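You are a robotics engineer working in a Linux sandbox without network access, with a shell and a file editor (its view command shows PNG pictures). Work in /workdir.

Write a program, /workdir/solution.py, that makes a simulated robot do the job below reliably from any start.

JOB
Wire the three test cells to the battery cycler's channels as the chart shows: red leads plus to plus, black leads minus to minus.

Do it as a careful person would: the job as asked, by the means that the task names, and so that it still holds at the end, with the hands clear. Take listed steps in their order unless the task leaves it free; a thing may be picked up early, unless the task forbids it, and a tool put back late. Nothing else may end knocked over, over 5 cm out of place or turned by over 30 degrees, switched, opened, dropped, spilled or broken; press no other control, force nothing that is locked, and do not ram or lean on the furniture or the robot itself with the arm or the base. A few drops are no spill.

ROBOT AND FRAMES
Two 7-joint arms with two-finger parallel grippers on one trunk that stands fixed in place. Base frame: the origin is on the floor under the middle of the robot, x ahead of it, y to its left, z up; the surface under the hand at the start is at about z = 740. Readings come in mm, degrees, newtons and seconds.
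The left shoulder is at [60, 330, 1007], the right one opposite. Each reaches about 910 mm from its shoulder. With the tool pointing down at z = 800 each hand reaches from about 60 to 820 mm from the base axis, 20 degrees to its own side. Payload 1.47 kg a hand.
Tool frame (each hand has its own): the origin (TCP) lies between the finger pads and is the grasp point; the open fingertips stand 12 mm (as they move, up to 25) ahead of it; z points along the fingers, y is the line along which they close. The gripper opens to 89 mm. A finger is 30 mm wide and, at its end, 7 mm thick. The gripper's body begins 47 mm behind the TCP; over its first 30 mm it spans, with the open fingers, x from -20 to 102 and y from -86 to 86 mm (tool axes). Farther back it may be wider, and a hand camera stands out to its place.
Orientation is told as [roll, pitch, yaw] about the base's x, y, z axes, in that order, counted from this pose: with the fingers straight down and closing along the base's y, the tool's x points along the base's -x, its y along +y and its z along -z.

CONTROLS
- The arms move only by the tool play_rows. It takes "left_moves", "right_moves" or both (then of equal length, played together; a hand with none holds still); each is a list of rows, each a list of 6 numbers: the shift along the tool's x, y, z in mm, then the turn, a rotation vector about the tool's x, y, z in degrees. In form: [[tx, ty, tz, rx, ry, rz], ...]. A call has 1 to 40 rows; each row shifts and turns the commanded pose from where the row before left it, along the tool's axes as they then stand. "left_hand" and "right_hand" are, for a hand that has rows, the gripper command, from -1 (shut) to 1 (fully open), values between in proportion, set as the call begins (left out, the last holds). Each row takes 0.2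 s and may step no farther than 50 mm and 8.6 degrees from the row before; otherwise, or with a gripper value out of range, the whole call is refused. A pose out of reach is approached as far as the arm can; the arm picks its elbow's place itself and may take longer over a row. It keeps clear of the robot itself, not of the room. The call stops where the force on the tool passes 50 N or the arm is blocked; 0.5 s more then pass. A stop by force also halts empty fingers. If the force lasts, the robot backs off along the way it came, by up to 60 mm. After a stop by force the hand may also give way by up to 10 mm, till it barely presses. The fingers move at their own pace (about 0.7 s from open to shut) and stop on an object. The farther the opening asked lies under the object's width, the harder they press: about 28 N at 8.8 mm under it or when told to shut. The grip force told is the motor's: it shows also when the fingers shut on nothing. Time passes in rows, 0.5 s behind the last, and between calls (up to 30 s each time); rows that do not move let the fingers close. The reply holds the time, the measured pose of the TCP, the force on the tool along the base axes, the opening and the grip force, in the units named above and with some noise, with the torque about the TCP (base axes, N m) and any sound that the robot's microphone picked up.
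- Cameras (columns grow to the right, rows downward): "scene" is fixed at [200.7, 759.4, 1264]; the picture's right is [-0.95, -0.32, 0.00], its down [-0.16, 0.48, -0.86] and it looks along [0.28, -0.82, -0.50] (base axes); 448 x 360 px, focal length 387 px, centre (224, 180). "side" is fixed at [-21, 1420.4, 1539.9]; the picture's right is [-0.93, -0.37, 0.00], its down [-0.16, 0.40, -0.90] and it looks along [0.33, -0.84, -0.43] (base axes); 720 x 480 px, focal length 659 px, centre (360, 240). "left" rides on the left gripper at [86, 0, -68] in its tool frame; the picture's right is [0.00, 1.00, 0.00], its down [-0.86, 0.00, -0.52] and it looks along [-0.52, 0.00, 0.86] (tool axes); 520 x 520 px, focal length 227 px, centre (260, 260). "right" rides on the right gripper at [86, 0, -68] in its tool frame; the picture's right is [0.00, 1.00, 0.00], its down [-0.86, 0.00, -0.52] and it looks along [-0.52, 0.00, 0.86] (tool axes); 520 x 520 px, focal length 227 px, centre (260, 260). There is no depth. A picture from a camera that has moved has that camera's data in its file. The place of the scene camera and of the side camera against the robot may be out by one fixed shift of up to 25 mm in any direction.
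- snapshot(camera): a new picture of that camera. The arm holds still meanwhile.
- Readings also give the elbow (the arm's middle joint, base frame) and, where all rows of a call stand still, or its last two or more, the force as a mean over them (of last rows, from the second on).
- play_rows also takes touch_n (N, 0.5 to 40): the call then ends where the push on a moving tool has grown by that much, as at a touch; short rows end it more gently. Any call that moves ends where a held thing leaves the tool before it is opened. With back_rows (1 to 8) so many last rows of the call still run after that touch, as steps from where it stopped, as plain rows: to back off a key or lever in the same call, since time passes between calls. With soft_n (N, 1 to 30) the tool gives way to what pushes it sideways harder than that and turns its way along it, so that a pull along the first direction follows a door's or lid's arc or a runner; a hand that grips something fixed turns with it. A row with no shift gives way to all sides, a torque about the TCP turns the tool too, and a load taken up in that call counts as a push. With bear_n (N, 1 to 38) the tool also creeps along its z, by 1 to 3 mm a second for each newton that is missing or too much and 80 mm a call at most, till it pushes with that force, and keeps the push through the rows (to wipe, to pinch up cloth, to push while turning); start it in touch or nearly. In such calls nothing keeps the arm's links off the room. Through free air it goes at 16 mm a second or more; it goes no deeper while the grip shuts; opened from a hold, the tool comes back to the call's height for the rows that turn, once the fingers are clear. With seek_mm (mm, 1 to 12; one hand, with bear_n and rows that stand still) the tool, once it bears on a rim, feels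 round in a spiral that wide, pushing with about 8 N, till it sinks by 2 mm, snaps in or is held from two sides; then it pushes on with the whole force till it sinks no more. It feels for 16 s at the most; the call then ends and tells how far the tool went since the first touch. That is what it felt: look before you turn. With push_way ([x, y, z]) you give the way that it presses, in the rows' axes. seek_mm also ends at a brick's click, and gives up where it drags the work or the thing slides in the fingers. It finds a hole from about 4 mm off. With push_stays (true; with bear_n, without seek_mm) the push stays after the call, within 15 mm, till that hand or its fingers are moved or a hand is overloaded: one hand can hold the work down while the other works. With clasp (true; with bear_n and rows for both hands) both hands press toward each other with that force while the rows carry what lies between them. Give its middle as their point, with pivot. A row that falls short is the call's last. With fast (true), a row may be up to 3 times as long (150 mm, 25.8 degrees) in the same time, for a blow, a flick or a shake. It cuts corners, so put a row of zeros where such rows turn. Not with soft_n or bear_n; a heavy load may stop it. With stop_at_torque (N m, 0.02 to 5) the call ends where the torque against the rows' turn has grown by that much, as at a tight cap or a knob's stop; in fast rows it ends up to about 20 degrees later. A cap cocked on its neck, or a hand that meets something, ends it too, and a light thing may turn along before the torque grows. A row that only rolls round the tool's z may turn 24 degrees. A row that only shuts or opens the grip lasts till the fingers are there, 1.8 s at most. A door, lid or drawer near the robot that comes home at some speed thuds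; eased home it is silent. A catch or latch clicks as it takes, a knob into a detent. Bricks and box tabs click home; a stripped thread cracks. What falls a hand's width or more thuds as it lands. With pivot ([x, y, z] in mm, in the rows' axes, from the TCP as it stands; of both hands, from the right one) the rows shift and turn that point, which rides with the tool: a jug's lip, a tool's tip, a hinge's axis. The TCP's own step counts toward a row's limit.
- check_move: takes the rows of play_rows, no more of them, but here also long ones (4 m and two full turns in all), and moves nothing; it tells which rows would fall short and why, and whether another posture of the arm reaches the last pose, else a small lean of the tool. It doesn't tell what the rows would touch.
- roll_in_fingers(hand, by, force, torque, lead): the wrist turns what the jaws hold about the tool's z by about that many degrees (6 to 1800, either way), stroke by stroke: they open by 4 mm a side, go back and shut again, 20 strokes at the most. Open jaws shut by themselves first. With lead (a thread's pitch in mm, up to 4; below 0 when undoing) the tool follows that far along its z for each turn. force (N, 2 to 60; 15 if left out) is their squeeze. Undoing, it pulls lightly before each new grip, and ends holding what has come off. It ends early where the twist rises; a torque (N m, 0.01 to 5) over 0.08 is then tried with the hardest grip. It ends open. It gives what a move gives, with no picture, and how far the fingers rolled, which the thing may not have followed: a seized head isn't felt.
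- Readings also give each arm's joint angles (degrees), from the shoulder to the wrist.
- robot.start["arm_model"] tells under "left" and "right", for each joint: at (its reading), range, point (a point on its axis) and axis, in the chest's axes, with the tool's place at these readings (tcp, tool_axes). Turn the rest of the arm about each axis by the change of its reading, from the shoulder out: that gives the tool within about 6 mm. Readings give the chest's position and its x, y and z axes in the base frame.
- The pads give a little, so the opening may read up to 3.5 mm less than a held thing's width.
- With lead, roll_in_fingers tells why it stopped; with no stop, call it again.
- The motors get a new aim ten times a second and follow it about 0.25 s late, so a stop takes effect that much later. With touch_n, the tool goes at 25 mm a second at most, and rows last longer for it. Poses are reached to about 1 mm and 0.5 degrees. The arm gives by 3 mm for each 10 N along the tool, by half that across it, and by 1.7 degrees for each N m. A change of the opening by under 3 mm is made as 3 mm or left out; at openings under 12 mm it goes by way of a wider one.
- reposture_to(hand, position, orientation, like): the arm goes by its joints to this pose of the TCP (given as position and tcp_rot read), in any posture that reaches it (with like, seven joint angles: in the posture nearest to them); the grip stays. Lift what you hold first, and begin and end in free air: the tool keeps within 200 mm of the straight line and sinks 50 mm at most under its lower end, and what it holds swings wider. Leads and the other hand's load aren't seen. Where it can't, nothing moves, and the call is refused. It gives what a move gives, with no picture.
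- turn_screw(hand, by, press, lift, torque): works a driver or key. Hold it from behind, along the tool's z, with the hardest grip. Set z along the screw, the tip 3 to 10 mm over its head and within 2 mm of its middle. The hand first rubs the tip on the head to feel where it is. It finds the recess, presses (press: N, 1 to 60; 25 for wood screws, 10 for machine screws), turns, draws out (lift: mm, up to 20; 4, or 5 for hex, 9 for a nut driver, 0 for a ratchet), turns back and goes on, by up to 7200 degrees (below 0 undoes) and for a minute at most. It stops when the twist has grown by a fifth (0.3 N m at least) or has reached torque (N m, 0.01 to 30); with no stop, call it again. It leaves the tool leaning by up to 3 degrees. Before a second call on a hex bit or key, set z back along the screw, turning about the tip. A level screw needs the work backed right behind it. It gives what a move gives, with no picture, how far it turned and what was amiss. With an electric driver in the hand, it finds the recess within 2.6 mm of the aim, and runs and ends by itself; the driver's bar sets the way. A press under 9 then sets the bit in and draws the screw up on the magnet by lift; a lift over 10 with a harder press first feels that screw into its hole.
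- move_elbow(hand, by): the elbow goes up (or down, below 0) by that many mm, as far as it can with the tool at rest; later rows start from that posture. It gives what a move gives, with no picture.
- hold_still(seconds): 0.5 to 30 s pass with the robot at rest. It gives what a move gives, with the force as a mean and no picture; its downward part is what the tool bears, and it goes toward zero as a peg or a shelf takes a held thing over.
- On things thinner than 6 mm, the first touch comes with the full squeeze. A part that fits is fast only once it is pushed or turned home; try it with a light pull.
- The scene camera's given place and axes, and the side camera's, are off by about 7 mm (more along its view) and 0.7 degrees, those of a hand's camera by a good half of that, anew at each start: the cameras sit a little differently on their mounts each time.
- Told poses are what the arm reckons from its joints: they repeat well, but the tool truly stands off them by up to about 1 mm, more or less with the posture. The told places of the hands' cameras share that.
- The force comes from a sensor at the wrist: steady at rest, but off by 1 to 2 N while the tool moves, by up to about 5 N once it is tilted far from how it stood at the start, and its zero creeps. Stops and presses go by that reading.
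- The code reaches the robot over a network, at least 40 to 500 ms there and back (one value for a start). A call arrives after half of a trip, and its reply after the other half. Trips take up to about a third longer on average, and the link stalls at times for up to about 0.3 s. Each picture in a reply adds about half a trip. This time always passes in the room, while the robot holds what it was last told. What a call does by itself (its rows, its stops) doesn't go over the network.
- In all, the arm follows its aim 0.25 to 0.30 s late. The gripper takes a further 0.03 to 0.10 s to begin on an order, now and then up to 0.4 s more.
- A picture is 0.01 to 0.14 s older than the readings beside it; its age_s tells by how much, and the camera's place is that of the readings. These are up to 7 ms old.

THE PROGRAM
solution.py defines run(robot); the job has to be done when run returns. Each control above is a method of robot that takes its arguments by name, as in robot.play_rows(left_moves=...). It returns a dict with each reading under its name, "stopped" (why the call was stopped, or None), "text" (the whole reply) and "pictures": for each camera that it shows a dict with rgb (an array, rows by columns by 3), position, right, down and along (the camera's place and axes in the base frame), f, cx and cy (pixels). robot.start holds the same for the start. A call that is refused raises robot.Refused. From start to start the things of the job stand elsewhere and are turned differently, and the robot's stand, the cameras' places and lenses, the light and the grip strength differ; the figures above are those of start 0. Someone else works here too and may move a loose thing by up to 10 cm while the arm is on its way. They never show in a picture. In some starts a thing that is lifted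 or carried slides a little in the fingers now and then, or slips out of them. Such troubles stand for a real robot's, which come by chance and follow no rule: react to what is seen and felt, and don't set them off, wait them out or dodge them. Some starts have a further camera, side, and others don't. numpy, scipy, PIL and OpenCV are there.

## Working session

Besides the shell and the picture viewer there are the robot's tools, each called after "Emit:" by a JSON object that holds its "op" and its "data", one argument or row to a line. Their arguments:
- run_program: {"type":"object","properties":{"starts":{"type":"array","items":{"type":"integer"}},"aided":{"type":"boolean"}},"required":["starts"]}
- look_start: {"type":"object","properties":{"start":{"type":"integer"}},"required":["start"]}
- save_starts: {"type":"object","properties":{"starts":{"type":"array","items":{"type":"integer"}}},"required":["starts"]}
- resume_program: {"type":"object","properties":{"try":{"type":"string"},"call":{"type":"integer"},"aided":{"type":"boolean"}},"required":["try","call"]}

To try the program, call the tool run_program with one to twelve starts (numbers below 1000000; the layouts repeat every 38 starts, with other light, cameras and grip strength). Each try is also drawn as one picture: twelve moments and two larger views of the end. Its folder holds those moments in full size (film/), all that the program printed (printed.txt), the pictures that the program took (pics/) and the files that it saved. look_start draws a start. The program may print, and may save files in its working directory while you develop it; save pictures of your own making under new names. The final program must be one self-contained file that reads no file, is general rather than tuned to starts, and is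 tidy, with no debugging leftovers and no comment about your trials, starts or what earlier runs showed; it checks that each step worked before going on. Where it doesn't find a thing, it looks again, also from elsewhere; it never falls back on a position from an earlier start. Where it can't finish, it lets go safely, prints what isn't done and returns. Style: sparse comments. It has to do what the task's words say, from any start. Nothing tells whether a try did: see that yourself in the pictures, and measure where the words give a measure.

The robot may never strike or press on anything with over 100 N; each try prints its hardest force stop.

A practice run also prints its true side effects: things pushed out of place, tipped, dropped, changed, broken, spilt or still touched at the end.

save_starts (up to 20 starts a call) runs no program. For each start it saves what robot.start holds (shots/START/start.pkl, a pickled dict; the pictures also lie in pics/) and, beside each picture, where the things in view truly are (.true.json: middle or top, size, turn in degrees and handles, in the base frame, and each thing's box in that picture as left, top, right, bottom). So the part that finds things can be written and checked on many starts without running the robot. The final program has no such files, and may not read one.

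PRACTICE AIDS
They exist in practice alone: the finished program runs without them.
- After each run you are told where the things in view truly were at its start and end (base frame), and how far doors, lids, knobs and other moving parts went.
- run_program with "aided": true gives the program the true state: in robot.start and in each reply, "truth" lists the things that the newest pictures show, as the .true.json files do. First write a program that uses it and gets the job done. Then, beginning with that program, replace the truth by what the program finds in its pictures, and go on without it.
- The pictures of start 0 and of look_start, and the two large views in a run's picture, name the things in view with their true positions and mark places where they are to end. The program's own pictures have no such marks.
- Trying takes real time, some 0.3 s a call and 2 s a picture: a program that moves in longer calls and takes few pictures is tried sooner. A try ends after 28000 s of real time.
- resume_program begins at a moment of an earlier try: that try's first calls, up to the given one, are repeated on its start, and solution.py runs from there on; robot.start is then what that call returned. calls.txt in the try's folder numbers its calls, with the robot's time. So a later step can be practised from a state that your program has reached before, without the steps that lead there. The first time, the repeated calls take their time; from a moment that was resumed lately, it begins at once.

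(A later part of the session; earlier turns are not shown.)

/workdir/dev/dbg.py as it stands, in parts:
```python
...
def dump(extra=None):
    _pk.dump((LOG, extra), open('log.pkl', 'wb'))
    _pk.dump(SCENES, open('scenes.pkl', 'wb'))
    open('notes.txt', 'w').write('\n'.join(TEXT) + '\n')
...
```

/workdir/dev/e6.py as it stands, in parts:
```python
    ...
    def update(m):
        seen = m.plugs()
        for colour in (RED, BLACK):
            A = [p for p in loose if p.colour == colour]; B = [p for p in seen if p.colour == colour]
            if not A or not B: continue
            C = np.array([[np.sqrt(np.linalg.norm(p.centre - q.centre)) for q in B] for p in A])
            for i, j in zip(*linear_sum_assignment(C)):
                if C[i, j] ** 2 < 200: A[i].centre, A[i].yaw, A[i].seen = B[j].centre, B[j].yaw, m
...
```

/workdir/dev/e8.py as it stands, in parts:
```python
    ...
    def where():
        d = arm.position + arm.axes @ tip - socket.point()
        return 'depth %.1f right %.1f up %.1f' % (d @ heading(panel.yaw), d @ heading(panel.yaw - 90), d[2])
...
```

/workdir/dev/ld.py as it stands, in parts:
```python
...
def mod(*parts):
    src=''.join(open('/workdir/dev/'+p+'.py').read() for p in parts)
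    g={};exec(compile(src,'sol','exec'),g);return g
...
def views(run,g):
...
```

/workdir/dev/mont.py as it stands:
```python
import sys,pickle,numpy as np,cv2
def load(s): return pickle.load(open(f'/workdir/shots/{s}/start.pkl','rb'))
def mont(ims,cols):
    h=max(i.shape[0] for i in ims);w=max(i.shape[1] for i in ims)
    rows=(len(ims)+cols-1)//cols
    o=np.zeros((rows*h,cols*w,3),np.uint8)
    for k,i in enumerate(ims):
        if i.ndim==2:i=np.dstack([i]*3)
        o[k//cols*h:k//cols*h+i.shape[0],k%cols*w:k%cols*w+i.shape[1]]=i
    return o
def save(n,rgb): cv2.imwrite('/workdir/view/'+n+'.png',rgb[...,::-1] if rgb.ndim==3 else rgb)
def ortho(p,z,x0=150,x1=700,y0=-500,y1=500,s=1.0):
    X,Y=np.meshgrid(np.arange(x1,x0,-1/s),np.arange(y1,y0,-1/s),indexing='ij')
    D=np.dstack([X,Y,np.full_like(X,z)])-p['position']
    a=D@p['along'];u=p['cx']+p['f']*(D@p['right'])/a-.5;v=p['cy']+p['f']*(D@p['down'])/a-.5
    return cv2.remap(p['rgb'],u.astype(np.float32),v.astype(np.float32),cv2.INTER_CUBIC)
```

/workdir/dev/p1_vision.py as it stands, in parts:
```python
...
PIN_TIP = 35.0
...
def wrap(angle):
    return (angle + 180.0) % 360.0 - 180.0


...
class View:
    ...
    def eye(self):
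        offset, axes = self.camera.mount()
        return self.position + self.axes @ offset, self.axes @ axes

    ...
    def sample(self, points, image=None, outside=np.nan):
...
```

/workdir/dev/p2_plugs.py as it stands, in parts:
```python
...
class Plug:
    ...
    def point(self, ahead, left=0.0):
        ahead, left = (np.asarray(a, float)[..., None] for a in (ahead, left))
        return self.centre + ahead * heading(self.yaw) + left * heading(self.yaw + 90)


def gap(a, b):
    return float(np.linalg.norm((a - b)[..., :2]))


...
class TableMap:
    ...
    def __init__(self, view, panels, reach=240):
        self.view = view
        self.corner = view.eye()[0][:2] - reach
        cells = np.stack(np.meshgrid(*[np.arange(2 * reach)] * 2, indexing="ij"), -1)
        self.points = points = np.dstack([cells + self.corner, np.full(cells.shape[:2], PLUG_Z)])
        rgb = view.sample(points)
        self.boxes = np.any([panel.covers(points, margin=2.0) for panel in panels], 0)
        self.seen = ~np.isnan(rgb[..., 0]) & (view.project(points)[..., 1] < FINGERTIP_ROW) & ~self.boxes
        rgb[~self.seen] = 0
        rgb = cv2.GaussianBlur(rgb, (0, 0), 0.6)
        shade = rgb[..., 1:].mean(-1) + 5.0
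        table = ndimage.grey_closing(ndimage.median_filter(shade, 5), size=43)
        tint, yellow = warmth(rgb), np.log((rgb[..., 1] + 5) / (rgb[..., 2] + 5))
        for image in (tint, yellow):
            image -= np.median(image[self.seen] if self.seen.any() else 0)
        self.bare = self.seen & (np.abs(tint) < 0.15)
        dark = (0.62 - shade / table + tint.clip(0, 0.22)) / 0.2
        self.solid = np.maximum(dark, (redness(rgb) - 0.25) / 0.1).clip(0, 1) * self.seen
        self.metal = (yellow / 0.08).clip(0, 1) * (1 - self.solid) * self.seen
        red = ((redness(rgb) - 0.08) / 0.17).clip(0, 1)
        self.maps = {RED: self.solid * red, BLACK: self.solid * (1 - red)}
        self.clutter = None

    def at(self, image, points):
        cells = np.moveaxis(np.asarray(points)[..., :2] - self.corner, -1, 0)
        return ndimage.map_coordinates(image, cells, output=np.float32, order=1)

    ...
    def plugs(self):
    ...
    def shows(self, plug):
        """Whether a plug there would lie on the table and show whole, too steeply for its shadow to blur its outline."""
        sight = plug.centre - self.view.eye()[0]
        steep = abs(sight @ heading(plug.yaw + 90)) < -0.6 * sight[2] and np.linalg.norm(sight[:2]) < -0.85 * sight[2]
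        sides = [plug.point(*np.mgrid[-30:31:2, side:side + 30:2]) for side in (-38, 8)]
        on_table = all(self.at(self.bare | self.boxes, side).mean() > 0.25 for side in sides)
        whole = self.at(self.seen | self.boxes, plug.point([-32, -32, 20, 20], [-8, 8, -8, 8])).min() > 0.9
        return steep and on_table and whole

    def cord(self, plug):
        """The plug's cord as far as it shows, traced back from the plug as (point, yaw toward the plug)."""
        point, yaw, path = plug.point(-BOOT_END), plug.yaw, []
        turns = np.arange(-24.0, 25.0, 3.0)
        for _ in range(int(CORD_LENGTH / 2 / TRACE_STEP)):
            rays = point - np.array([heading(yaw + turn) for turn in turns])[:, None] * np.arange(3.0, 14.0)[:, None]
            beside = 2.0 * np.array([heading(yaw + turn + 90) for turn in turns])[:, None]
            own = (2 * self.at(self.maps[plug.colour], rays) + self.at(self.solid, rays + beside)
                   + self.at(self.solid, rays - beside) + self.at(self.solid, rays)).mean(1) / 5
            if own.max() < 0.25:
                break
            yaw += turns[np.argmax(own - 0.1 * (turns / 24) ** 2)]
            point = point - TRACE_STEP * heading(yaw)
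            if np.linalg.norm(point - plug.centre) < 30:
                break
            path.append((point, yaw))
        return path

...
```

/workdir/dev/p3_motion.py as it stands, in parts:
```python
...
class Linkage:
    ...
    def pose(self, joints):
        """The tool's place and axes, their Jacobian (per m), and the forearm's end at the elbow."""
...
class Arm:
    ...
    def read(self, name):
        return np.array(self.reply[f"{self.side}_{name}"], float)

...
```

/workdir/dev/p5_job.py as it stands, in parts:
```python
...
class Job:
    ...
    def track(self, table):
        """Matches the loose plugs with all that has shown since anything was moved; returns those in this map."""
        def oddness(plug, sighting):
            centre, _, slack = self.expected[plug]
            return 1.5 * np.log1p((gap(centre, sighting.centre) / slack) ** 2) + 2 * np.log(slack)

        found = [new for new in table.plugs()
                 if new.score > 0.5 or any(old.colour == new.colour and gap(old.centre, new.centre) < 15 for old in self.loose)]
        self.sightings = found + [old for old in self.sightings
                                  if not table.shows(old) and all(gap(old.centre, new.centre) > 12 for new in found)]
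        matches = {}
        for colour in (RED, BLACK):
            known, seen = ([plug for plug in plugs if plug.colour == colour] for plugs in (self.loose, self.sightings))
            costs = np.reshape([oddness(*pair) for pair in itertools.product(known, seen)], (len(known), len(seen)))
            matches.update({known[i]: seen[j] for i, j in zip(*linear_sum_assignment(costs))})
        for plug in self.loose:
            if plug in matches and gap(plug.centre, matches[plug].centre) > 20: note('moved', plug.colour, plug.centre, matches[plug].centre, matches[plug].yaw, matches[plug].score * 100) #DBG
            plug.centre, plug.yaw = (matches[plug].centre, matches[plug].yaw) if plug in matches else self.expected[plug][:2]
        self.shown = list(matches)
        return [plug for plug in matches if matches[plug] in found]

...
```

```bash
cd /workdir && cat dev/p3_motion.py && cat dev/t27.py dev/ld.py dev/build.sh dev/dbg.py && cat dev/t24.py dev/t25.py
```

```text
# ---------------------------------------------------------------- arms

class Trouble(Exception):
    """A step didn't work."""


class Lost(Trouble):
    """A thing wasn't found anywhere."""


def at_height(place, z):
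    return np.array([place[0], place[1], z])


def down(yaw):
    return np.array([0.0, 0.0, yaw])


class Linkage:
    """An arm's joints, to foresee the postures that rows lead to: the arm follows them with the least joint motion."""

    def __init__(self, model, chest):
        self.model = {name: np.array(value, float) for name, value in model.items()}
        self.points, self.tcp = self.model["point"] + chest, self.model["tcp"] + chest

    def pose(self, joints):
        """The tool's place and axes, their Jacobian (per m), and the forearm's end at the elbow."""
        turn, shift, axes, points = np.eye(3), np.zeros(3), [], []
        for axis, point, angle in zip(self.model["axis"], self.points, np.radians(joints - self.model["at"])):
            axes.append(turn @ axis)
            points.append(turn @ point + shift)
            turn = turn @ cv2.Rodrigues(axis * angle)[0]
            shift = points[-1] - turn @ point
        tcp = turn @ self.tcp + shift
        jacobian = np.hstack([np.cross(axes, tcp - points) / 1000, axes]).T
        return tcp, turn @ self.model["tool_axes"].T, jacobian, points[4] + axes[4] * ((points[3] - points[4]) @ axes[4])

    def follow(self, joints, poses):
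        """The joints after going straight through these (position, angles), and the elbow's way; None if it falls short."""
        low, high = self.model["range"].T
        elbows = []
        for start, end in zip(poses, poses[1:]):
            start, end = np.concatenate(start), np.concatenate(end)
            for goal in np.linspace(start, end, int(np.abs((end - start) / [25, 25, 25, 6, 6, 6]).max()) + 2):
                goal_axes = tool_axes(*goal[3:])
                for _ in range(8):
                    tcp, axes, jacobian, elbow = self.pose(joints)
                    miss = np.r_[(goal[:3] - tcp) / 1000, cv2.Rodrigues(goal_axes @ axes.T)[0].ravel()]
                    if np.abs(miss).max() < 0.002:
                        break
                    for _ in range(2):
                        step = np.degrees(jacobian.T @ np.linalg.solve(jacobian @ jacobian.T + 1e-5 * np.eye(6), miss))
                        jacobian = jacobian * ~((joints <= low) & (step < 0) | (joints >= high) & (step > 0))
                    joints = np.clip(joints + step.clip(-15, 15), low, high)
                else:
                    return None
                elbows.append(elbow)
        return joints, np.array(elbows)


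class Arm:
    """One arm. Rows add to the commanded pose, so that pose is kept as `aim` and `aim_angles`."""

    def __init__(self, robot, side):
        self.robot, self.side, self.reply = robot, side, robot.start
        self.sign = 1 if side == "left" else -1
        self.linkage = Linkage(robot.start["arm_model"][side], robot.start["chest position"])
        self.home = (HOME_PLACE * [1, self.sign, 1], down(self.sign * HOME_YAW))
        self.room = HOME_PLACE[1] + 130.0
        self.camera = None
        self.aim, self.aim_angles = self.read("position"), self.read("tcp_rot")

    def read(self, name):
        return np.array(self.reply[f"{self.side}_{name}"], float)

    @property
    def position(self):
        return self.read("position")

    @property
    def angles(self):
        return self.aim_angles + wrap(self.read("tcp_rot") - self.aim_angles)

    @property
    def axes(self):
        return tool_axes(*self.angles)

    @property
    def width(self):
        return float(self.read("width"))

    def stretch(self, places):
        return np.linalg.norm((np.asarray(places) - self.linkage.points[0])[..., :2], axis=-1)

    def wrist_yaw(self, yaw):
        """The same yaw, counted the way this wrist can turn to it."""
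        return self.sign * ((self.sign * yaw + 90.0) % 360.0 - 90.0)

    @staticmethod
    def rows(start, start_angles, position, angles, step, turn_step):
        way, turn = position - start, angles - start_angles
        count = int(max(np.linalg.norm(way) / step, np.abs(turn).sum() / turn_step)) + 1
        axes = [tool_axes(*start_angles + turn * i / count) for i in range(count + 1)]
        return [[*(now.T @ way / count).tolist(), *Rotation.from_matrix(now.T @ then).as_rotvec(degrees=True).tolist()]
                for now, then in zip(axes, axes[1:])]

    def move(self, position, angles=None, via=(), step=40.0, width=None, **options):
        """Goes to a pose in straight legs, turning on the first; returns whether it got there without a stop."""
        angles = self.aim_angles if angles is None else np.array(angles, float)
        poses = [(self.aim, self.aim_angles)] + [(np.array(place, float), angles) for place in (*via, position)]
        rows = [row for start, end in zip(poses, poses[1:]) for row in self.rows(*start, *end, step, 7.5)]
        if width is not None:
            options[f"{self.side}_hand"] = float(np.clip(2 * width / FULLY_OPEN - 1, -1, 1))
        for first in range(0, len(rows), 40):
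            self.reply = self.robot.play_rows(**{f"{self.side}_moves": rows[first:first + 40]}, **options)
            watch(self) #DBG
            if self.reply["stopped"] or "out of reach" in self.reply["text"]:
                self.aim_angles = (self.aim_angles + angles) / 2
                self.relax()
                return False
        self.aim, self.aim_angles = poses[-1]
        return True

    def relax(self):
        """Counts the next move from the measured pose."""
        self.aim, self.aim_angles = self.position, self.angles

    def foresee(self, *poses, from_home=False):
        """The joints after these (position, angles), or None if the arm would fall short or leave its room at the side."""
        joints, start = (HOME_JOINTS, self.home) if from_home else (self.read("joint angles"), (self.aim, self.aim_angles))
        if all(self.sign * position[1] + 110 < self.room for position, _ in poses):
            way = self.linkage.follow(joints, [start, *poses])
            if way and (self.sign * way[1][:, 1]).max() + 15 < self.room:
                return way[0]
        return None

    def reaches(self, *poses):
        if self.foresee(*poses) is None:
            return False
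        poses = [(self.aim, self.aim_angles), *poses]
        rows = [row for start, end in zip(poses, poses[1:]) for row in self.rows(*start, *end, 1000.0, 90.0)]
        return "fall short" not in self.robot.check_move(**{f"{self.side}_moves": rows})["text"]

    def go_home(self):
        """Goes to the resting pose and posture, which undoes any winding of the joints."""
        self.rise(LOOKOUT_Z)
        if np.abs(self.read("joint angles") - HOME_JOINTS).max() < 5:
            return
        for _ in range(2):
            try:
                self.reply = self.robot.reposture_to(hand=self.side, position=self.home[0].tolist(),
                                                     orientation=self.home[1].tolist(), like=HOME_JOINTS.tolist())
                self.aim_angles = self.home[1]
                self.relax()
                say(self, 'home') #DBG
                return
            except self.robot.Refused:
                note('REFUSED home') #DBG
                self.move(*self.home)

    def travel(self, position, angles, width=FULLY_OPEN):
        """Takes the empty hand to a pose, by way of home unless the direct way ends in much the same posture."""
        self.rise(HOVER_Z)
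        goal = (np.array(position, float), np.array(angles, float))
        direct, usual = self.foresee(goal), self.foresee(goal, from_home=True)
        if direct is None and usual is None:
            note('NO WAY', *goal) #DBG
            return False
        if usual is not None and (direct is None or np.abs(direct - usual).max() > 20):
            self.go_home()
        return self.move(*goal, width=width)

    def grip(self, width):
        self.move(self.aim, width=width)
        return self.width

    def rise(self, z):
        if self.aim[2] < z - 5:
            self.move(at_height(self.aim, z))

    def look(self):
        self.reply = self.robot.hold_still(seconds=0.5)
        picture = self.robot.snapshot(camera=self.side)["pictures"][self.side]
        self.camera = self.camera or Camera(picture, self.position, self.axes)
        return View(picture["rgb"], self.camera, self.position, self.axes, self.width)
from ld import *
import glob,os
g=mod('p1_vision','p2_plugs','p2b_chart','p3_motion','p4_plan')
cache=pickle.load(open('/tmp/lay.pkl','rb')) if os.path.exists('/tmp/lay.pkl') else {}
for r in sorted(glob.glob('/workdir/runs/01[78]_*'),key=lambda s:int(s.split('start')[-1])):
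    run=r.split('/')[-1];n=run.split('start')[-1]
    if n not in cache:
        V,ex=views(run,g);P=[g['Panel'](k,p) for k,p in zip((4,8,4),ex)]
        seen=[p for v in V if v.l['tag'] in('survey','<listcomp>') for p in g['TableMap'](v,P).plugs()]
        cache[n]=(ex,[(p.colour,p.centre,p.yaw,p.score) for p in g['distinct'](seen)])
        pickle.dump(cache,open('/tmp/lay.pkl','wb'))
for n,(ex,pl) in cache.items():
    P=[g['Panel'](k,p) for k,p in zip((4,8,4),ex)];leads=[]
    for pole,(colour,sign) in enumerate((('red','+'),('black','-'))):
        links=[[g['Socket'](P[2*(c//2)],2*(c%2)+pole,'ABCD'[c]+sign),g['Socket'](P[1],2*h+pole,str(h+1)+sign)] for c,h in((0,2),(1,0),(3,3))]
        links.sort(key=lambda l:l[0].point()[1]+l[1].point()[1])
        leads+=[g['Lead'](a,b) for a,b in zip(g['pair_up']([g['Plug'](*p) for p in pl if p[0]==colour][:6]),links)]
    o=[]
    while st:=g['next_step'](leads):
        st[1].plug=st[0];L=st[0].lead;o.append(st[1].name+('x' if L.plugs.index(st[0])!=L.sockets.index(st[1]) else ' '))
    print(n.rjust(2),len(pl),round(min(p[3] for p in pl),2),' '.join(o))
g=mod('p1_vision','p2_plugs')
V,ex=views('018_start7',g);P=[g['Panel'](k,p) for k,p in zip((4,8,4),ex)]
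for i in range(55,60): print(i,[(p.colour,p.centre[:2].round().tolist(),round(p.yaw),round(float(p.score),2)) for p in g['TableMap'](V[i],P).plugs()])
import sys;sys.path.insert(0,'/workdir/dev')
from mont import *
import importlib.util,time
def mod(*parts):
    src=''.join(open('/workdir/dev/'+p+'.py').read() for p in parts)
    g={};exec(compile(src,'sol','exec'),g);return g
np.set_printoptions(precision=2,suppress=True,linewidth=200)
def views(run,g):
    L,ex=pickle.load(open('/workdir/runs/'+run+'/log.pkl','rb'))
    out=[];cams={}
    for l in L:
        if l['side'] not in cams:
            c=g['Camera'].__new__(g['Camera']);c.__dict__.update(l['cam']);cams[l['side']]=c
        v=g['View'](l['rgb'],cams[l['side']],l['position'],l['axes'],l['width']);v.l=l
        out.append(v)
    return out,ex
cd /workdir
if [ "$1" = final ]; then cat dev/p1_vision.py dev/p2_plugs.py dev/p2b_chart.py dev/p3_motion.py dev/p4_plan.py dev/p5_job.py | grep -v '#DBG' > solution.py
else cat dev/p1_vision.py dev/p2_plugs.py dev/p2b_chart.py dev/p3_motion.py dev/dbg.py dev/p4_plan.py dev/p5_job.py > solution.py; fi
python3 -c "import ast;ast.parse(open('/workdir/solution.py').read())"

# ---- development hooks
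import pickle as _pk, sys as _sys
np.set_printoptions(precision=1, suppress=True, linewidth=200)
LOG, SCENES, TEXT = [], [], []
_look = Arm.look
def _look2(self, *a, **k):
    v = _look(self, *a, **k)
    tag = _sys._getframe(1).f_code.co_name
    if tag == 'look_down': tag = _sys._getframe(2).f_code.co_name
    LOG.append(dict(side=self.side, rgb=v.rgb.astype(np.uint8), position=v.position, axes=v.axes, width=v.width, cam=self.camera.__dict__, t=self.reply['time_s'], truth=self.reply.get('truth'), tag=tag))
    note('[pic %d %s %s t=%.0f]' % (len(LOG) - 1, self.side, tag, self.reply['time_s']))
    return v
Arm.look = _look2
def note(*a):
    TEXT.append(' '.join(str(np.round(x, 1)) if isinstance(x, (float, np.ndarray)) else str(x) for x in a))
def say(a, tag=''):
    r = a.reply; h = a.side
    note(tag, r['time_s'], h[0], r[h + '_position'], r[h + '_tcp_rot'], 'F', r[h + '_contact_force'], 'M', r[h + '_moment'], 'w', r[h + '_width'], r[h + '_gripper_force'], *[l[:150] for l in r['text'].split('\n') if not l.startswith(('left_', 'right_', 'chest', 'time_s')) and 'allow a turn' not in l])
def scene(robot):
    SCENES.append(robot.snapshot(camera='scene')['pictures']['scene']['rgb'])
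def dump(extra=None):
    _pk.dump((LOG, extra), open('log.pkl', 'wb'))
    _pk.dump(SCENES, open('scenes.pkl', 'wb'))
    open('notes.txt', 'w').write('\n'.join(TEXT) + '\n')
def keep(table, plug, hold, goal, after):
    rgb = np.nan_to_num(table.view.sample(table.points))
    far = table.seen & ((rgb.sum(-1) == 0) | (table.view.project(table.points)[..., 1] >= FINGERTIP_ROW))
    rgb[far] = (130 - 110 * table.solid[far, None]) * [1, 1.1, 1.2] + table.maps[RED][far, None] * [200, 0, 0]
    rgb[..., 1] += 60 * table.clutter
    rgb = np.ascontiguousarray(rgb.clip(0, 255).astype(np.uint8))
    h = Plug(RED, hold.place, hold.yaw); w = hold.opening / 2 + 7
    table.draw(rgb, h.point(np.array([-15, 15, 15, -15, -15]), np.array([w, w, -w, -w, w])), 1, (255, 255, 0))
    table.draw(rgb, [hold.place, goal], 1, (255, 255, 0))
    table.draw(rgb, after.point([-17, 35]), 2, (0, 255, 255))
    c = table.cord(plug)
    if c: table.draw(rgb, [plug.point(20)] + [p for p, _ in c], 1, (255, 255, 255))
    i, j = (plug.centre[:2] - table.corner).astype(int)
    im = np.pad(rgb, ((300, 300), (300, 300), (0, 0)))[i + 70:i + 380, j + 170:j + 430][::-1, ::-1].copy()
    cv2.putText(im, str(len(LOG) - 1), (2, 14), 0, .5, (255, 255, 0), 1)
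    SCENES.append(im)
def final(job):
    dump([p.pose for p in job.panels])
    print('shifts', sum(t.startswith('SHIFT') for t in TEXT), 'alarms', sum(t.startswith(('ALARM', 'NO WAY', 'REFUSED')) for t in TEXT), 'bad', sum(t.startswith('BAD') for t in TEXT), 'pics', len(LOG), 'margin', round(MARGIN[0]))
MARGIN = [999.0]
def watch(a):
    t = a.reply['text']
    m = a.room - a.sign * a.linkage.pose(a.read('joint angles'))[3][1]
    if a.room > HOME_PLACE[1] + 131: MARGIN[0] = min(MARGIN[0], m)
    if 'leant' in t or 'out of reach' in t or 'blocked' in t:
        say(a, 'ALARM ' + str(a.read('joint angles').round()))
from ld import *
import glob,os
src=open('p2_new.py').read()
g2=mod('p1_vision'); exec(src.replace("plug.score > 0.45","plug.score > 0.3").replace("scores.max() > 0.35","scores.max() > 0.25"),g2)
TM=g2['TableMap']; wrap=g2['wrap']
part=int(sys.argv[1])
D0=pickle.load(open(f'/tmp/cand{part}.pkl','rb'))
sel=sorted({(d['run'],d['i']) for d in D0 if d['run'].startswith('017') or (d['shows'] and d['lab']==0 and d['score']>.5)})
A,B=np.meshgrid(np.arange(-40,41.),np.arange(-14,15.),indexing='ij')
D=[];last=None
for run,i in sel:
    if run!=last: V,ex=views(run,g2);last=run;P=[g2['Panel'](n,p) for n,p in zip((4,8,4),ex)]
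    v=V[i];t=TM(v,P)
    T=[x for x in v.l['truth'] if 'banana' in x['name'] and x['centre'][2]<775]
    hit=set()
    for p in t.plugs():
        lab=0;err=None
        for k,x in enumerate(T):
            if not x['name'].startswith(p.colour): continue
            c=np.array(x['centre']); e=v.eye()[0]; c=e+(c-e)*(746.5-e[2])/(c[2]-e[2])
            d=np.linalg.norm(p.point(4)-c); dy=wrap(2*(x['yaw']+90-p.yaw))/2
            if d<7 and abs(dy)<12: lab=1; hit.add(k); err=((c-p.centre)@g2['heading'](p.yaw),(c-p.centre)@g2['heading'](p.yaw+90),dy)
            elif d<20 and lab==0: lab=2
        if lab==0 and p.colour=='black' and len(v.l['truth'])>=16 and p.centre[1]<ex[1][1]-100: lab=-1
        D.append(dict(run=run,i=i,colour=p.colour,c=p.centre,yaw=p.yaw,score=p.score,rough=getattr(p,'rough',0),lab=lab,err=err,rgb=np.nan_to_num(v.sample(p.point(A,B))).astype(np.float16)))
    for k,x in enumerate(T):
        if k not in hit:
            ps=[g2['Plug'](x['name'].split()[0],np.array(x['centre']),x['yaw']+90+f) for f in (0,180)]
            if all(t.shows(p) for p in ps): print('MISS',run,i,x['name'][0],x['centre'],x['yaw']+90,x['tilt'],flush=True)
pickle.dump(D,open(f'/tmp/new{part}.pkl','wb'));print(len(sel),len(D))
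from ld import *
D=pickle.load(open('/tmp/new0.pkl','rb'))+pickle.load(open('/tmp/new1.pkl','rb'))
K=float(sys.argv[1])
for d in D: d['s']=d['score']-K*d['rough']
for col in('red','black'):
    for lab in(1,0,2):
        s=np.array([d['s'] for d in D if d['colour']==col and d['lab']==lab])
        print(col,lab,len(s),np.histogram(s,[-9,.3,.35,.4,.45,.5,.55,.6,.7,.8,1.1])[0])
E=np.array([d['err'] for d in D if d['lab']==1]);print(np.percentile(E,[1,10,50,90,99],axis=0).T)
def tile(d):
    im=cv2.resize(d['rgb'].astype(np.float32).clip(0,255).astype(np.uint8)[::-1,::-1],None,fx=2,fy=2,interpolation=cv2.INTER_CUBIC)
    cv2.putText(im,'%d %d'%(100*d['score'],100*d['rough']),(0,10),0,.4,(255,255,0),1);return im
def uniq(L):
    o=[]
    for d in L:
        if not any(e['run']==d['run'] and np.linalg.norm(e['c']-d['c'])<6 for e in o): o.append(d)
    return o
pos=uniq(sorted([d for d in D if d['lab']==1],key=lambda d:d['s']))[:28]
neg=uniq(sorted([d for d in D if d['lab']==0],key=lambda d:-d['s']))[:28]
nr=uniq(sorted([d for d in D if d['lab']==2],key=lambda d:-d['s']))[:28]
save('a',mont([tile(d) for d in pos+neg+nr],28))
```

```bash
cd /workdir/dev && cat > t28.py <<'E'
from ld import *
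g=mod('p1_vision','p2_plugs')
V,ex=views('018_start7',g);P=[g['Panel'](k,p) for k,p in zip((4,8,4),ex)]
print(ex)
ims=[]
for i in range(54,60):
    v=V[i]; t=g['TableMap'](v,P)
    print(i,v.l['tag'],v.position,[(x['name'][:5],x['centre'],x['yaw'],x.get('tilt')) for x in v.l['truth'] if 'black banana' in x['name'] and abs(x['centre'][1])<40])
    c=np.array([617,-7]); a,b=(c-t.corner).astype(int)
    cut=lambda m: np.pad(m,[(100,100),(100,100)]+[(0,0)]*(m.ndim-2))[a+40:a+140,b+40:b+160][::-1,::-1]
    rgb=cut(np.nan_to_num(v.sample(t.points))).clip(0,255).astype(np.uint8)
    m=cut(np.dstack([t.maps['red'],t.maps['black'],t.boxes*.5+t.metal*.5])*255).astype(np.uint8)
    ims+=[cv2.resize(x,None,fx=3,fy=3,interpolation=cv2.INTER_CUBIC) for x in (rgb,m)]
save('a',mont(ims,4))
E
python3 t28.py
```

```text
[array([624.48, 249.52, 790.25,  10.87]), array([626.22, -48.66, 789.69,   0.34]), array([ 637.41, -325.91,  789.9 ,   -9.32])]
54 plug_in [579.4  83.4 810.6] [('black', [617.0, -7.0, 746.0], -166.0, 90)]
55 hover [623.6 -28.1 880.5] [('black', [617.0, -7.0, 746.0], -166.0, 90)]
56 hover [603.4  40.6 880.2] [('black', [617.0, -7.0, 746.0], -166.0, 90)]
57 hover [605.3 -98.6 880.1] [('black', [617.0, -7.0, 746.0], -166.0, 90)]
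58 hover [534.2 -30.4 880.4] [('black', [617.0, -7.0, 746.0], -166.0, 90)]
59 hover [669.  -28.6 880.5] [('black', [617.0, -7.0, 746.0], -166.0, 90)]
```

View /workdir/view/a.png

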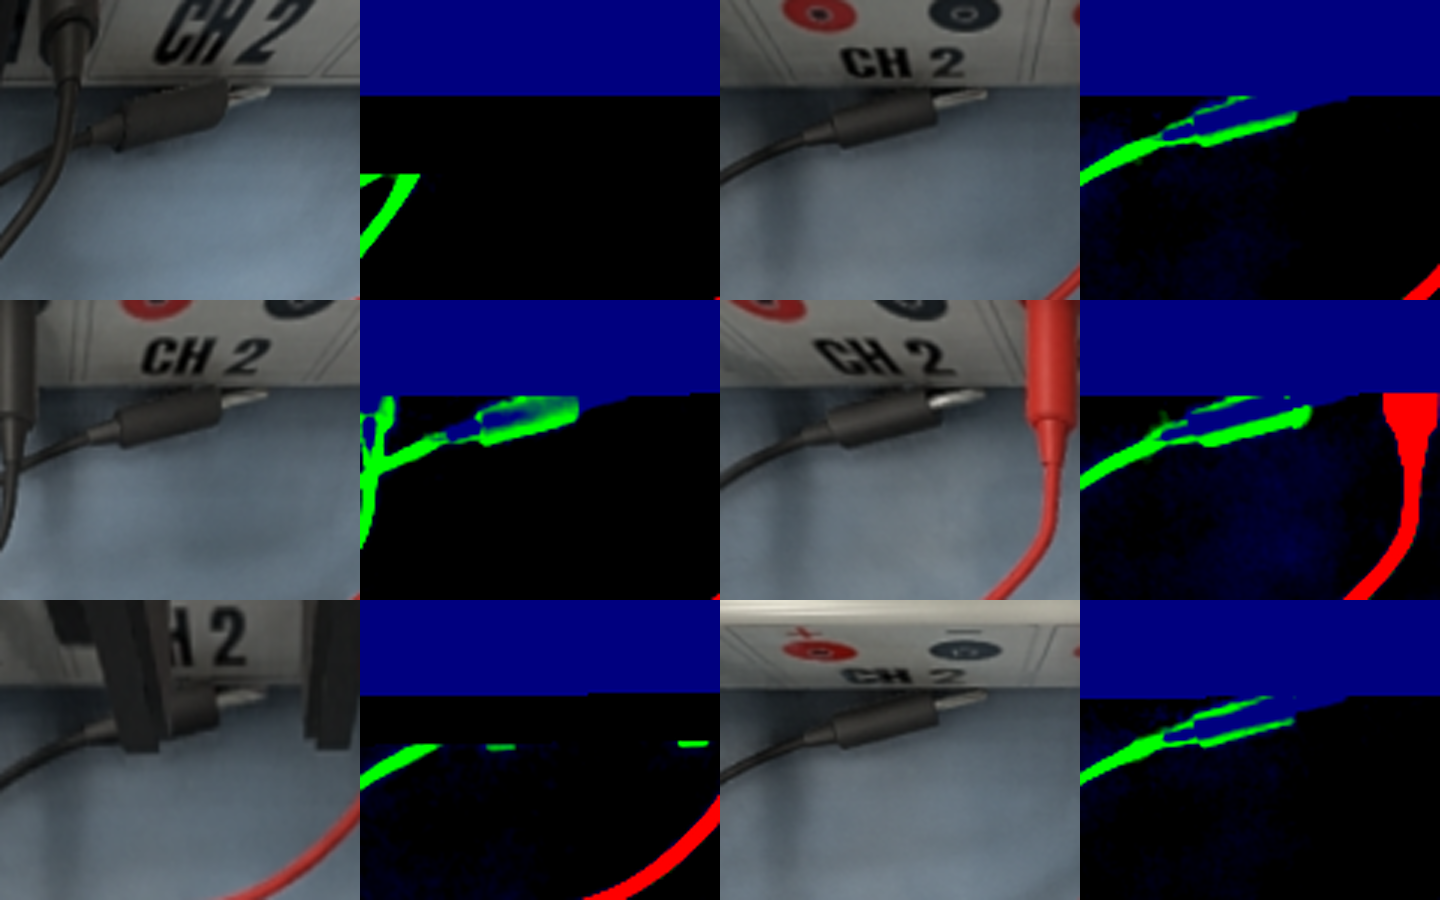

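```bash
cd /workdir/dev && python3 - <<'E'
s=open('p2_plugs.py').read()
s=s.replace("""        table = ndimage.grey_closing(ndimage.median_filter(shade, 5), size=43)
""","""        usual = np.median(shade[self.seen] if self.seen.any() else 5.0)
        table = ndimage.grey_closing(ndimage.median_filter(np.where(self.boxes, 0.85 * usual, shade), 5), size=43)
""")
s=s.replace("""        return steep and on_table and whole
""","""        return steep and on_table and whole and self.at(self.boxes, plug.point([0, PIN_TIP - 8])).max() < 0.5
""")
open('p2_plugs.py','w').write(s)
E
cat >> t28.py <<'E'
for i in range(55,60): print(i,[(p.colour,p.centre[:2].round().tolist(),round(p.yaw),round(float(p.score),2)) for p in g['TableMap'](V[i],P).plugs()])
E
python3 t28.py | tail -5
```

```text
55 [('black', [617.0, -3.0], -78, 0.74)]
56 [('black', [617.0, -3.0], -79, 0.8)]
57 [('black', [616.0, -2.0], -76, 0.6)]
58 []
59 [('black', [617.0, -3.0], -78, 0.74)]
```

View /workdir/view/a.png

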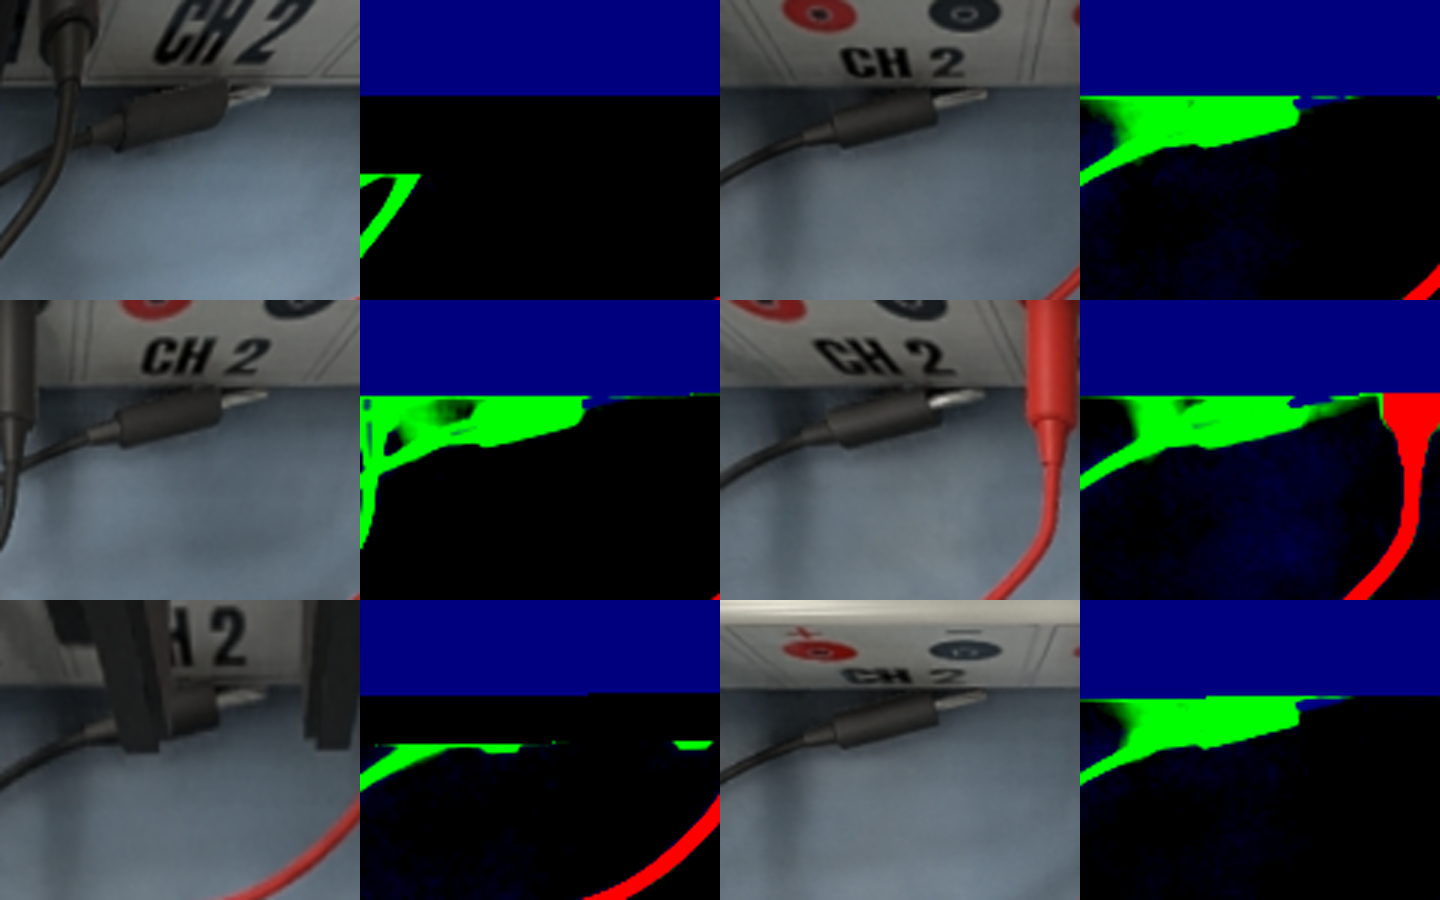

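```bash
cd /workdir/dev && nproc && cat > t29.py <<'E'
from ld import *
import glob,os
g2=mod('p1_vision','p2_plugs')
TM=g2['TableMap']; wrap=g2['wrap']
part=int(sys.argv[1]); pat=sys.argv[2]
runs=sorted(glob.glob('/workdir/runs/%s_*'%pat))[part::2]
A,B=np.meshgrid(np.arange(-40,41.),np.arange(-14,15.),indexing='ij')
D=[];n=0
for r in runs:
  run=r.split('/')[-1]
  V,ex=views(run,g2);P=[g2['Panel'](n_,p) for n_,p in zip((4,8,4),ex)]
  for i,v in enumerate(V):
    if v.l['tag'] not in('hover','search'): continue
    t=TM(v,P);n+=1
    T=[x for x in v.l['truth'] if 'banana' in x['name'] and x['centre'][2]<775]
    hit=set()
    for p in t.plugs():
        lab=0;err=None
        for k,x in enumerate(T):
            if not x['name'].startswith(p.colour): continue
            c=np.array(x['centre']); e=v.eye()[0]; c=e+(c-e)*(746.5-e[2])/(c[2]-e[2])
            d=np.linalg.norm(p.point(4)-c); dy=wrap(2*(x['yaw']+90-p.yaw))/2
            if d<7 and abs(dy)<12: lab=1; hit.add(k); err=((c-p.centre)@g2['heading'](p.yaw),(c-p.centre)@g2['heading'](p.yaw+90),dy)
            elif d<20 and lab==0: lab=2
        if lab==0 and p.colour=='black' and len(v.l['truth'])>=16 and p.centre[1]<ex[1][1]-100 and p.score>.6: lab=-1
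        D.append(dict(run=run,i=i,colour=p.colour,c=p.centre,yaw=p.yaw,score=p.score,rough=0,lab=lab,err=err,rgb=np.nan_to_num(v.sample(p.point(A,B))).astype(np.float16)))
    for k,x in enumerate(T):
        if k not in hit:
            ps=[g2['Plug'](x['name'].split()[0],np.array(x['centre']),x['yaw']+90+f) for f in (0,180)]
            if all(t.shows(p) for p in ps): print('MISS',run,i,x['name'][0],x['centre'],x['yaw']+90,x['tilt'],flush=True)
pickle.dump(D,open(f'/tmp/new{part}.pkl','wb'));print(n,len(D))
E
(OMP_NUM_THREADS=1 python3 t29.py 0 018 & OMP_NUM_THREADS=1 python3 t29.py 1 018; wait) && python3 t25.py 0
```

```text
2
MISS 018_start0 46 b [518.0, -75.0, 747.0] 9.0 90
MISS 018_start15 30 r [501.0, 119.0, 746.0] -25.0 90
MISS 018_start15 51 r [514.0, -140.0, 746.0] 16.0 90
MISS 018_start16 51 b [501.0, 162.0, 747.0] 17.0 90
MISS 018_start3 48 b [540.0, -177.0, 746.0] -7.0 90
147 273
MISS 018_start7 24 r [502.0, -200.0, 746.0] -20.0 90
230 380
red 1 342 [  0   0   0   0   0   0   0   3   7 332]
red 0 7 [0 0 0 4 2 0 1 0 0 0]
red 2 0 [0 0 0 0 0 0 0 0 0 0]
black 1 222 [  0   0   0   0   0   2   3  11  24 182]
black 0 6 [0 0 0 1 0 4 1 0 0 0]
black 2 3 [0 0 0 2 1 0 0 0 0 0]
[[ 0.87  1.93  2.9   3.86  5.24]
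 [-1.38 -0.75  0.01  0.78  1.31]
 [-3.29 -1.8  -0.33  0.63  2.21]]
```

View /workdir/view/a.png

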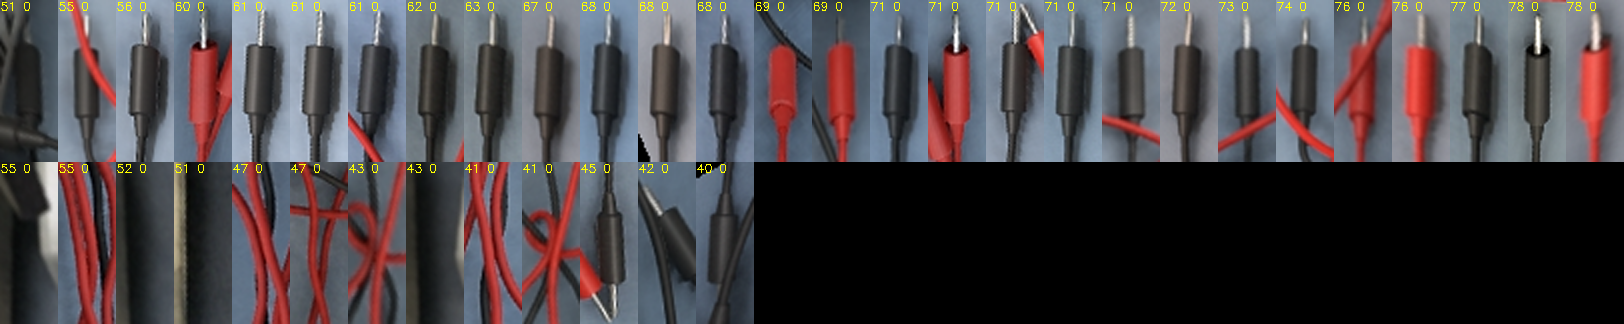

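```bash
cd /workdir/dev && cat > t30.py <<'E'
from ld import *
g=mod('p1_vision','p2_plugs')
D=pickle.load(open('/tmp/new0.pkl','rb'))+pickle.load(open('/tmp/new1.pkl','rb'))
ims=[]
for d in sorted(D,key=lambda d:-d['score']):
    if d['lab'] in(0,) and d['score']>.42:
        V,ex=views(d['run'],g);P=[g['Panel'](k,p) for k,p in zip((4,8,4),ex)]
        print(d['run'],d['i'],d['colour'],d['c'],round(d['yaw']),round(d['score'],2),[(np.array([(d['c']-p.pose[:3])@g['heading'](p.yaw),abs((d['c']-p.pose[:3])@g['heading'](p.yaw+90))-p.count*19-20])).round().tolist() for p in P])
        if d['score']>.5:
            v=V[d['i']]; t=g['TableMap'](v,P); a,b=(d['c'][:2]-t.corner).astype(int)
            cut=lambda m: np.pad(m,[(100,100),(100,100)]+[(0,0)]*(m.ndim-2))[a+40:a+160,b+40:b+160][::-1,::-1]
            rgb=cut(np.nan_to_num(v.sample(t.points))).clip(0,255).astype(np.uint8)
            m=cut(np.dstack([t.maps['red'],t.maps['black'],t.boxes*.5+t.metal*.5])*255).astype(np.uint8)
            ims+=[cv2.resize(x,None,fx=2,fy=2,interpolation=cv2.INTER_CUBIC) for x in (rgb,m)]
save('a',mont(ims,6))
E
python3 t30.py
```

```text
018_start14 62 black [624.44 148.09 746.5 ] 2 0.56 [[69.0, 7.0], [53.0, 15.0], [37.0, 379.0]]
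018_start13 54 red [542.02  36.08 746.5 ] 92 0.55 [[-88.0, 124.0], [-71.0, -97.0], [-162.0, 247.0]]
018_start14 47 black [625.21 147.94 746.5 ] 0 0.53 [[70.0, 7.0], [54.0, 15.0], [38.0, 379.0]]
018_start14 54 black [631.06 147.51 746.5 ] -1 0.52 [[76.0, 8.0], [60.0, 14.0], [44.0, 378.0]]
018_start14 51 black [624.52 147.59 746.5 ] -1 0.52 [[69.0, 8.0], [54.0, 15.0], [37.0, 378.0]]
018_start12 47 black [704.29 152.11 746.5 ] 0 0.51 [[61.0, 8.0], [102.0, 11.0], [70.0, 382.0]]
018_start13 54 red [554.44 -20.9  746.5 ] -88 0.48 [[-73.0, 181.0], [-59.0, -154.0], [-138.0, 194.0]]
018_start12 48 red [478.33 186.52 746.5 ] -133 0.47 [[-164.0, -30.0], [-123.0, 51.0], [-157.0, 413.0]]
018_start7 97 red [520.8  102.74 746.5 ] 154 0.44 [[-130.0, 29.0], [-105.0, -20.0], [-184.0, 308.0]]
018_start15 38 black [699.83 253.08 746.5 ] 1 0.43 [[71.0, 8.0], [52.0, 23.0], [63.0, 392.0]]
```

View /workdir/view/a.png

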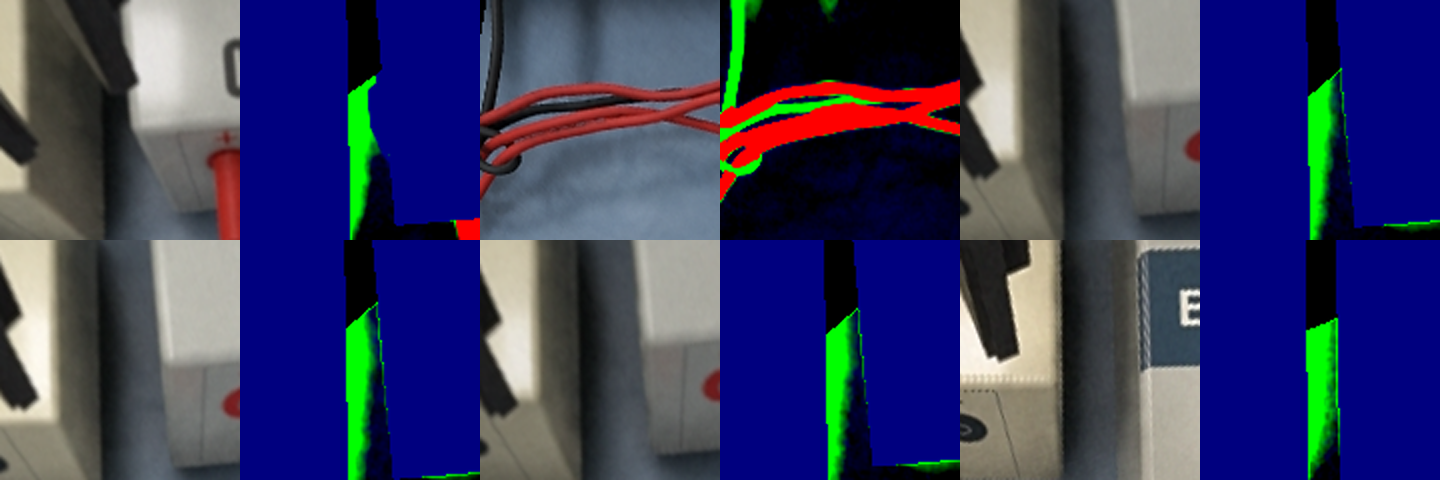

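```bash
cd /workdir/dev && python3 - <<'E'
s=open('p2_plugs.py').read()
old=s[s.index("        sides = [plug.point(*np.mgrid[-30:31:2"):s.index("    def cord(self, plug):")]
new='''        sides = [plug.point(*np.mgrid[-30:31:2, side:side + 30:2]) for side in (-38, 8)]
        bare, box = (self.at(image, sides).mean((1, 2)) for image in (self.bare, self.boxes))
        on_table = min(bare + box) > 0.25 < bare.mean() and self.at(self.boxes, plug.point([0, PIN_TIP - 8])).max() < 0.5
        whole = self.at(self.seen | self.boxes, plug.point([-32, -32, 20, 20], [-8, 8, -8, 8])).min() > 0.9
        return steep and on_table and whole

'''
s=s.replace(old,new).replace("on_table = min(bare + box) > 0.25 < bare.mean() and","on_table = min(*bare + box, bare.mean()) > 0.25 and")
open('p2_plugs.py','w').write(s)
s=open('p5_job.py').read()
s=s.replace("""            matches.update({known[i]: seen[j] for i, j in zip(*linear_sum_assignment(costs))})
""","""            matches.update({known[i]: seen[j] for i, j in zip(*linear_sum_assignment(costs))
                            if seen[j].score > 0.6 or gap(self.expected[known[i]][0], seen[j].centre) < 120})
""")
open('p5_job.py','w').write(s)
E
python3 t28.py | tail -5; (OMP_NUM_THREADS=1 python3 t29.py 0 018 & OMP_NUM_THREADS=1 python3 t29.py 1 018; wait) && python3 t25.py 0; sh build.sh
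```

```text
55 [('black', [617.0, -3.0], -78, 0.74)]
56 [('black', [617.0, -3.0], -79, 0.8)]
57 [('black', [616.0, -2.0], -76, 0.6)]
58 []
59 [('black', [617.0, -3.0], -78, 0.74)]
MISS 018_start0 46 b [518.0, -75.0, 747.0] 9.0 90
MISS 018_start15 30 r [501.0, 119.0, 746.0] -25.0 90
MISS 018_start15 51 r [514.0, -140.0, 746.0] 16.0 90
MISS 018_start16 51 b [501.0, 162.0, 747.0] 17.0 90
MISS 018_start3 48 b [540.0, -177.0, 746.0] -7.0 90
147 272
MISS 018_start7 24 r [502.0, -200.0, 746.0] -20.0 90
230 375
red 1 342 [  0   0   0   0   0   0   0   3   7 332]
red 0 7 [0 0 0 4 2 0 1 0 0 0]
red 2 0 [0 0 0 0 0 0 0 0 0 0]
black 1 222 [  0   0   0   0   0   2   3  11  24 182]
black 0 0 [0 0 0 0 0 0 0 0 0 0]
black 2 3 [0 0 0 2 1 0 0 0 0 0]
[[ 0.87  1.93  2.9   3.86  5.24]
 [-1.38 -0.75  0.01  0.78  1.31]
 [-3.29 -1.8  -0.33  0.63  2.21]]
```

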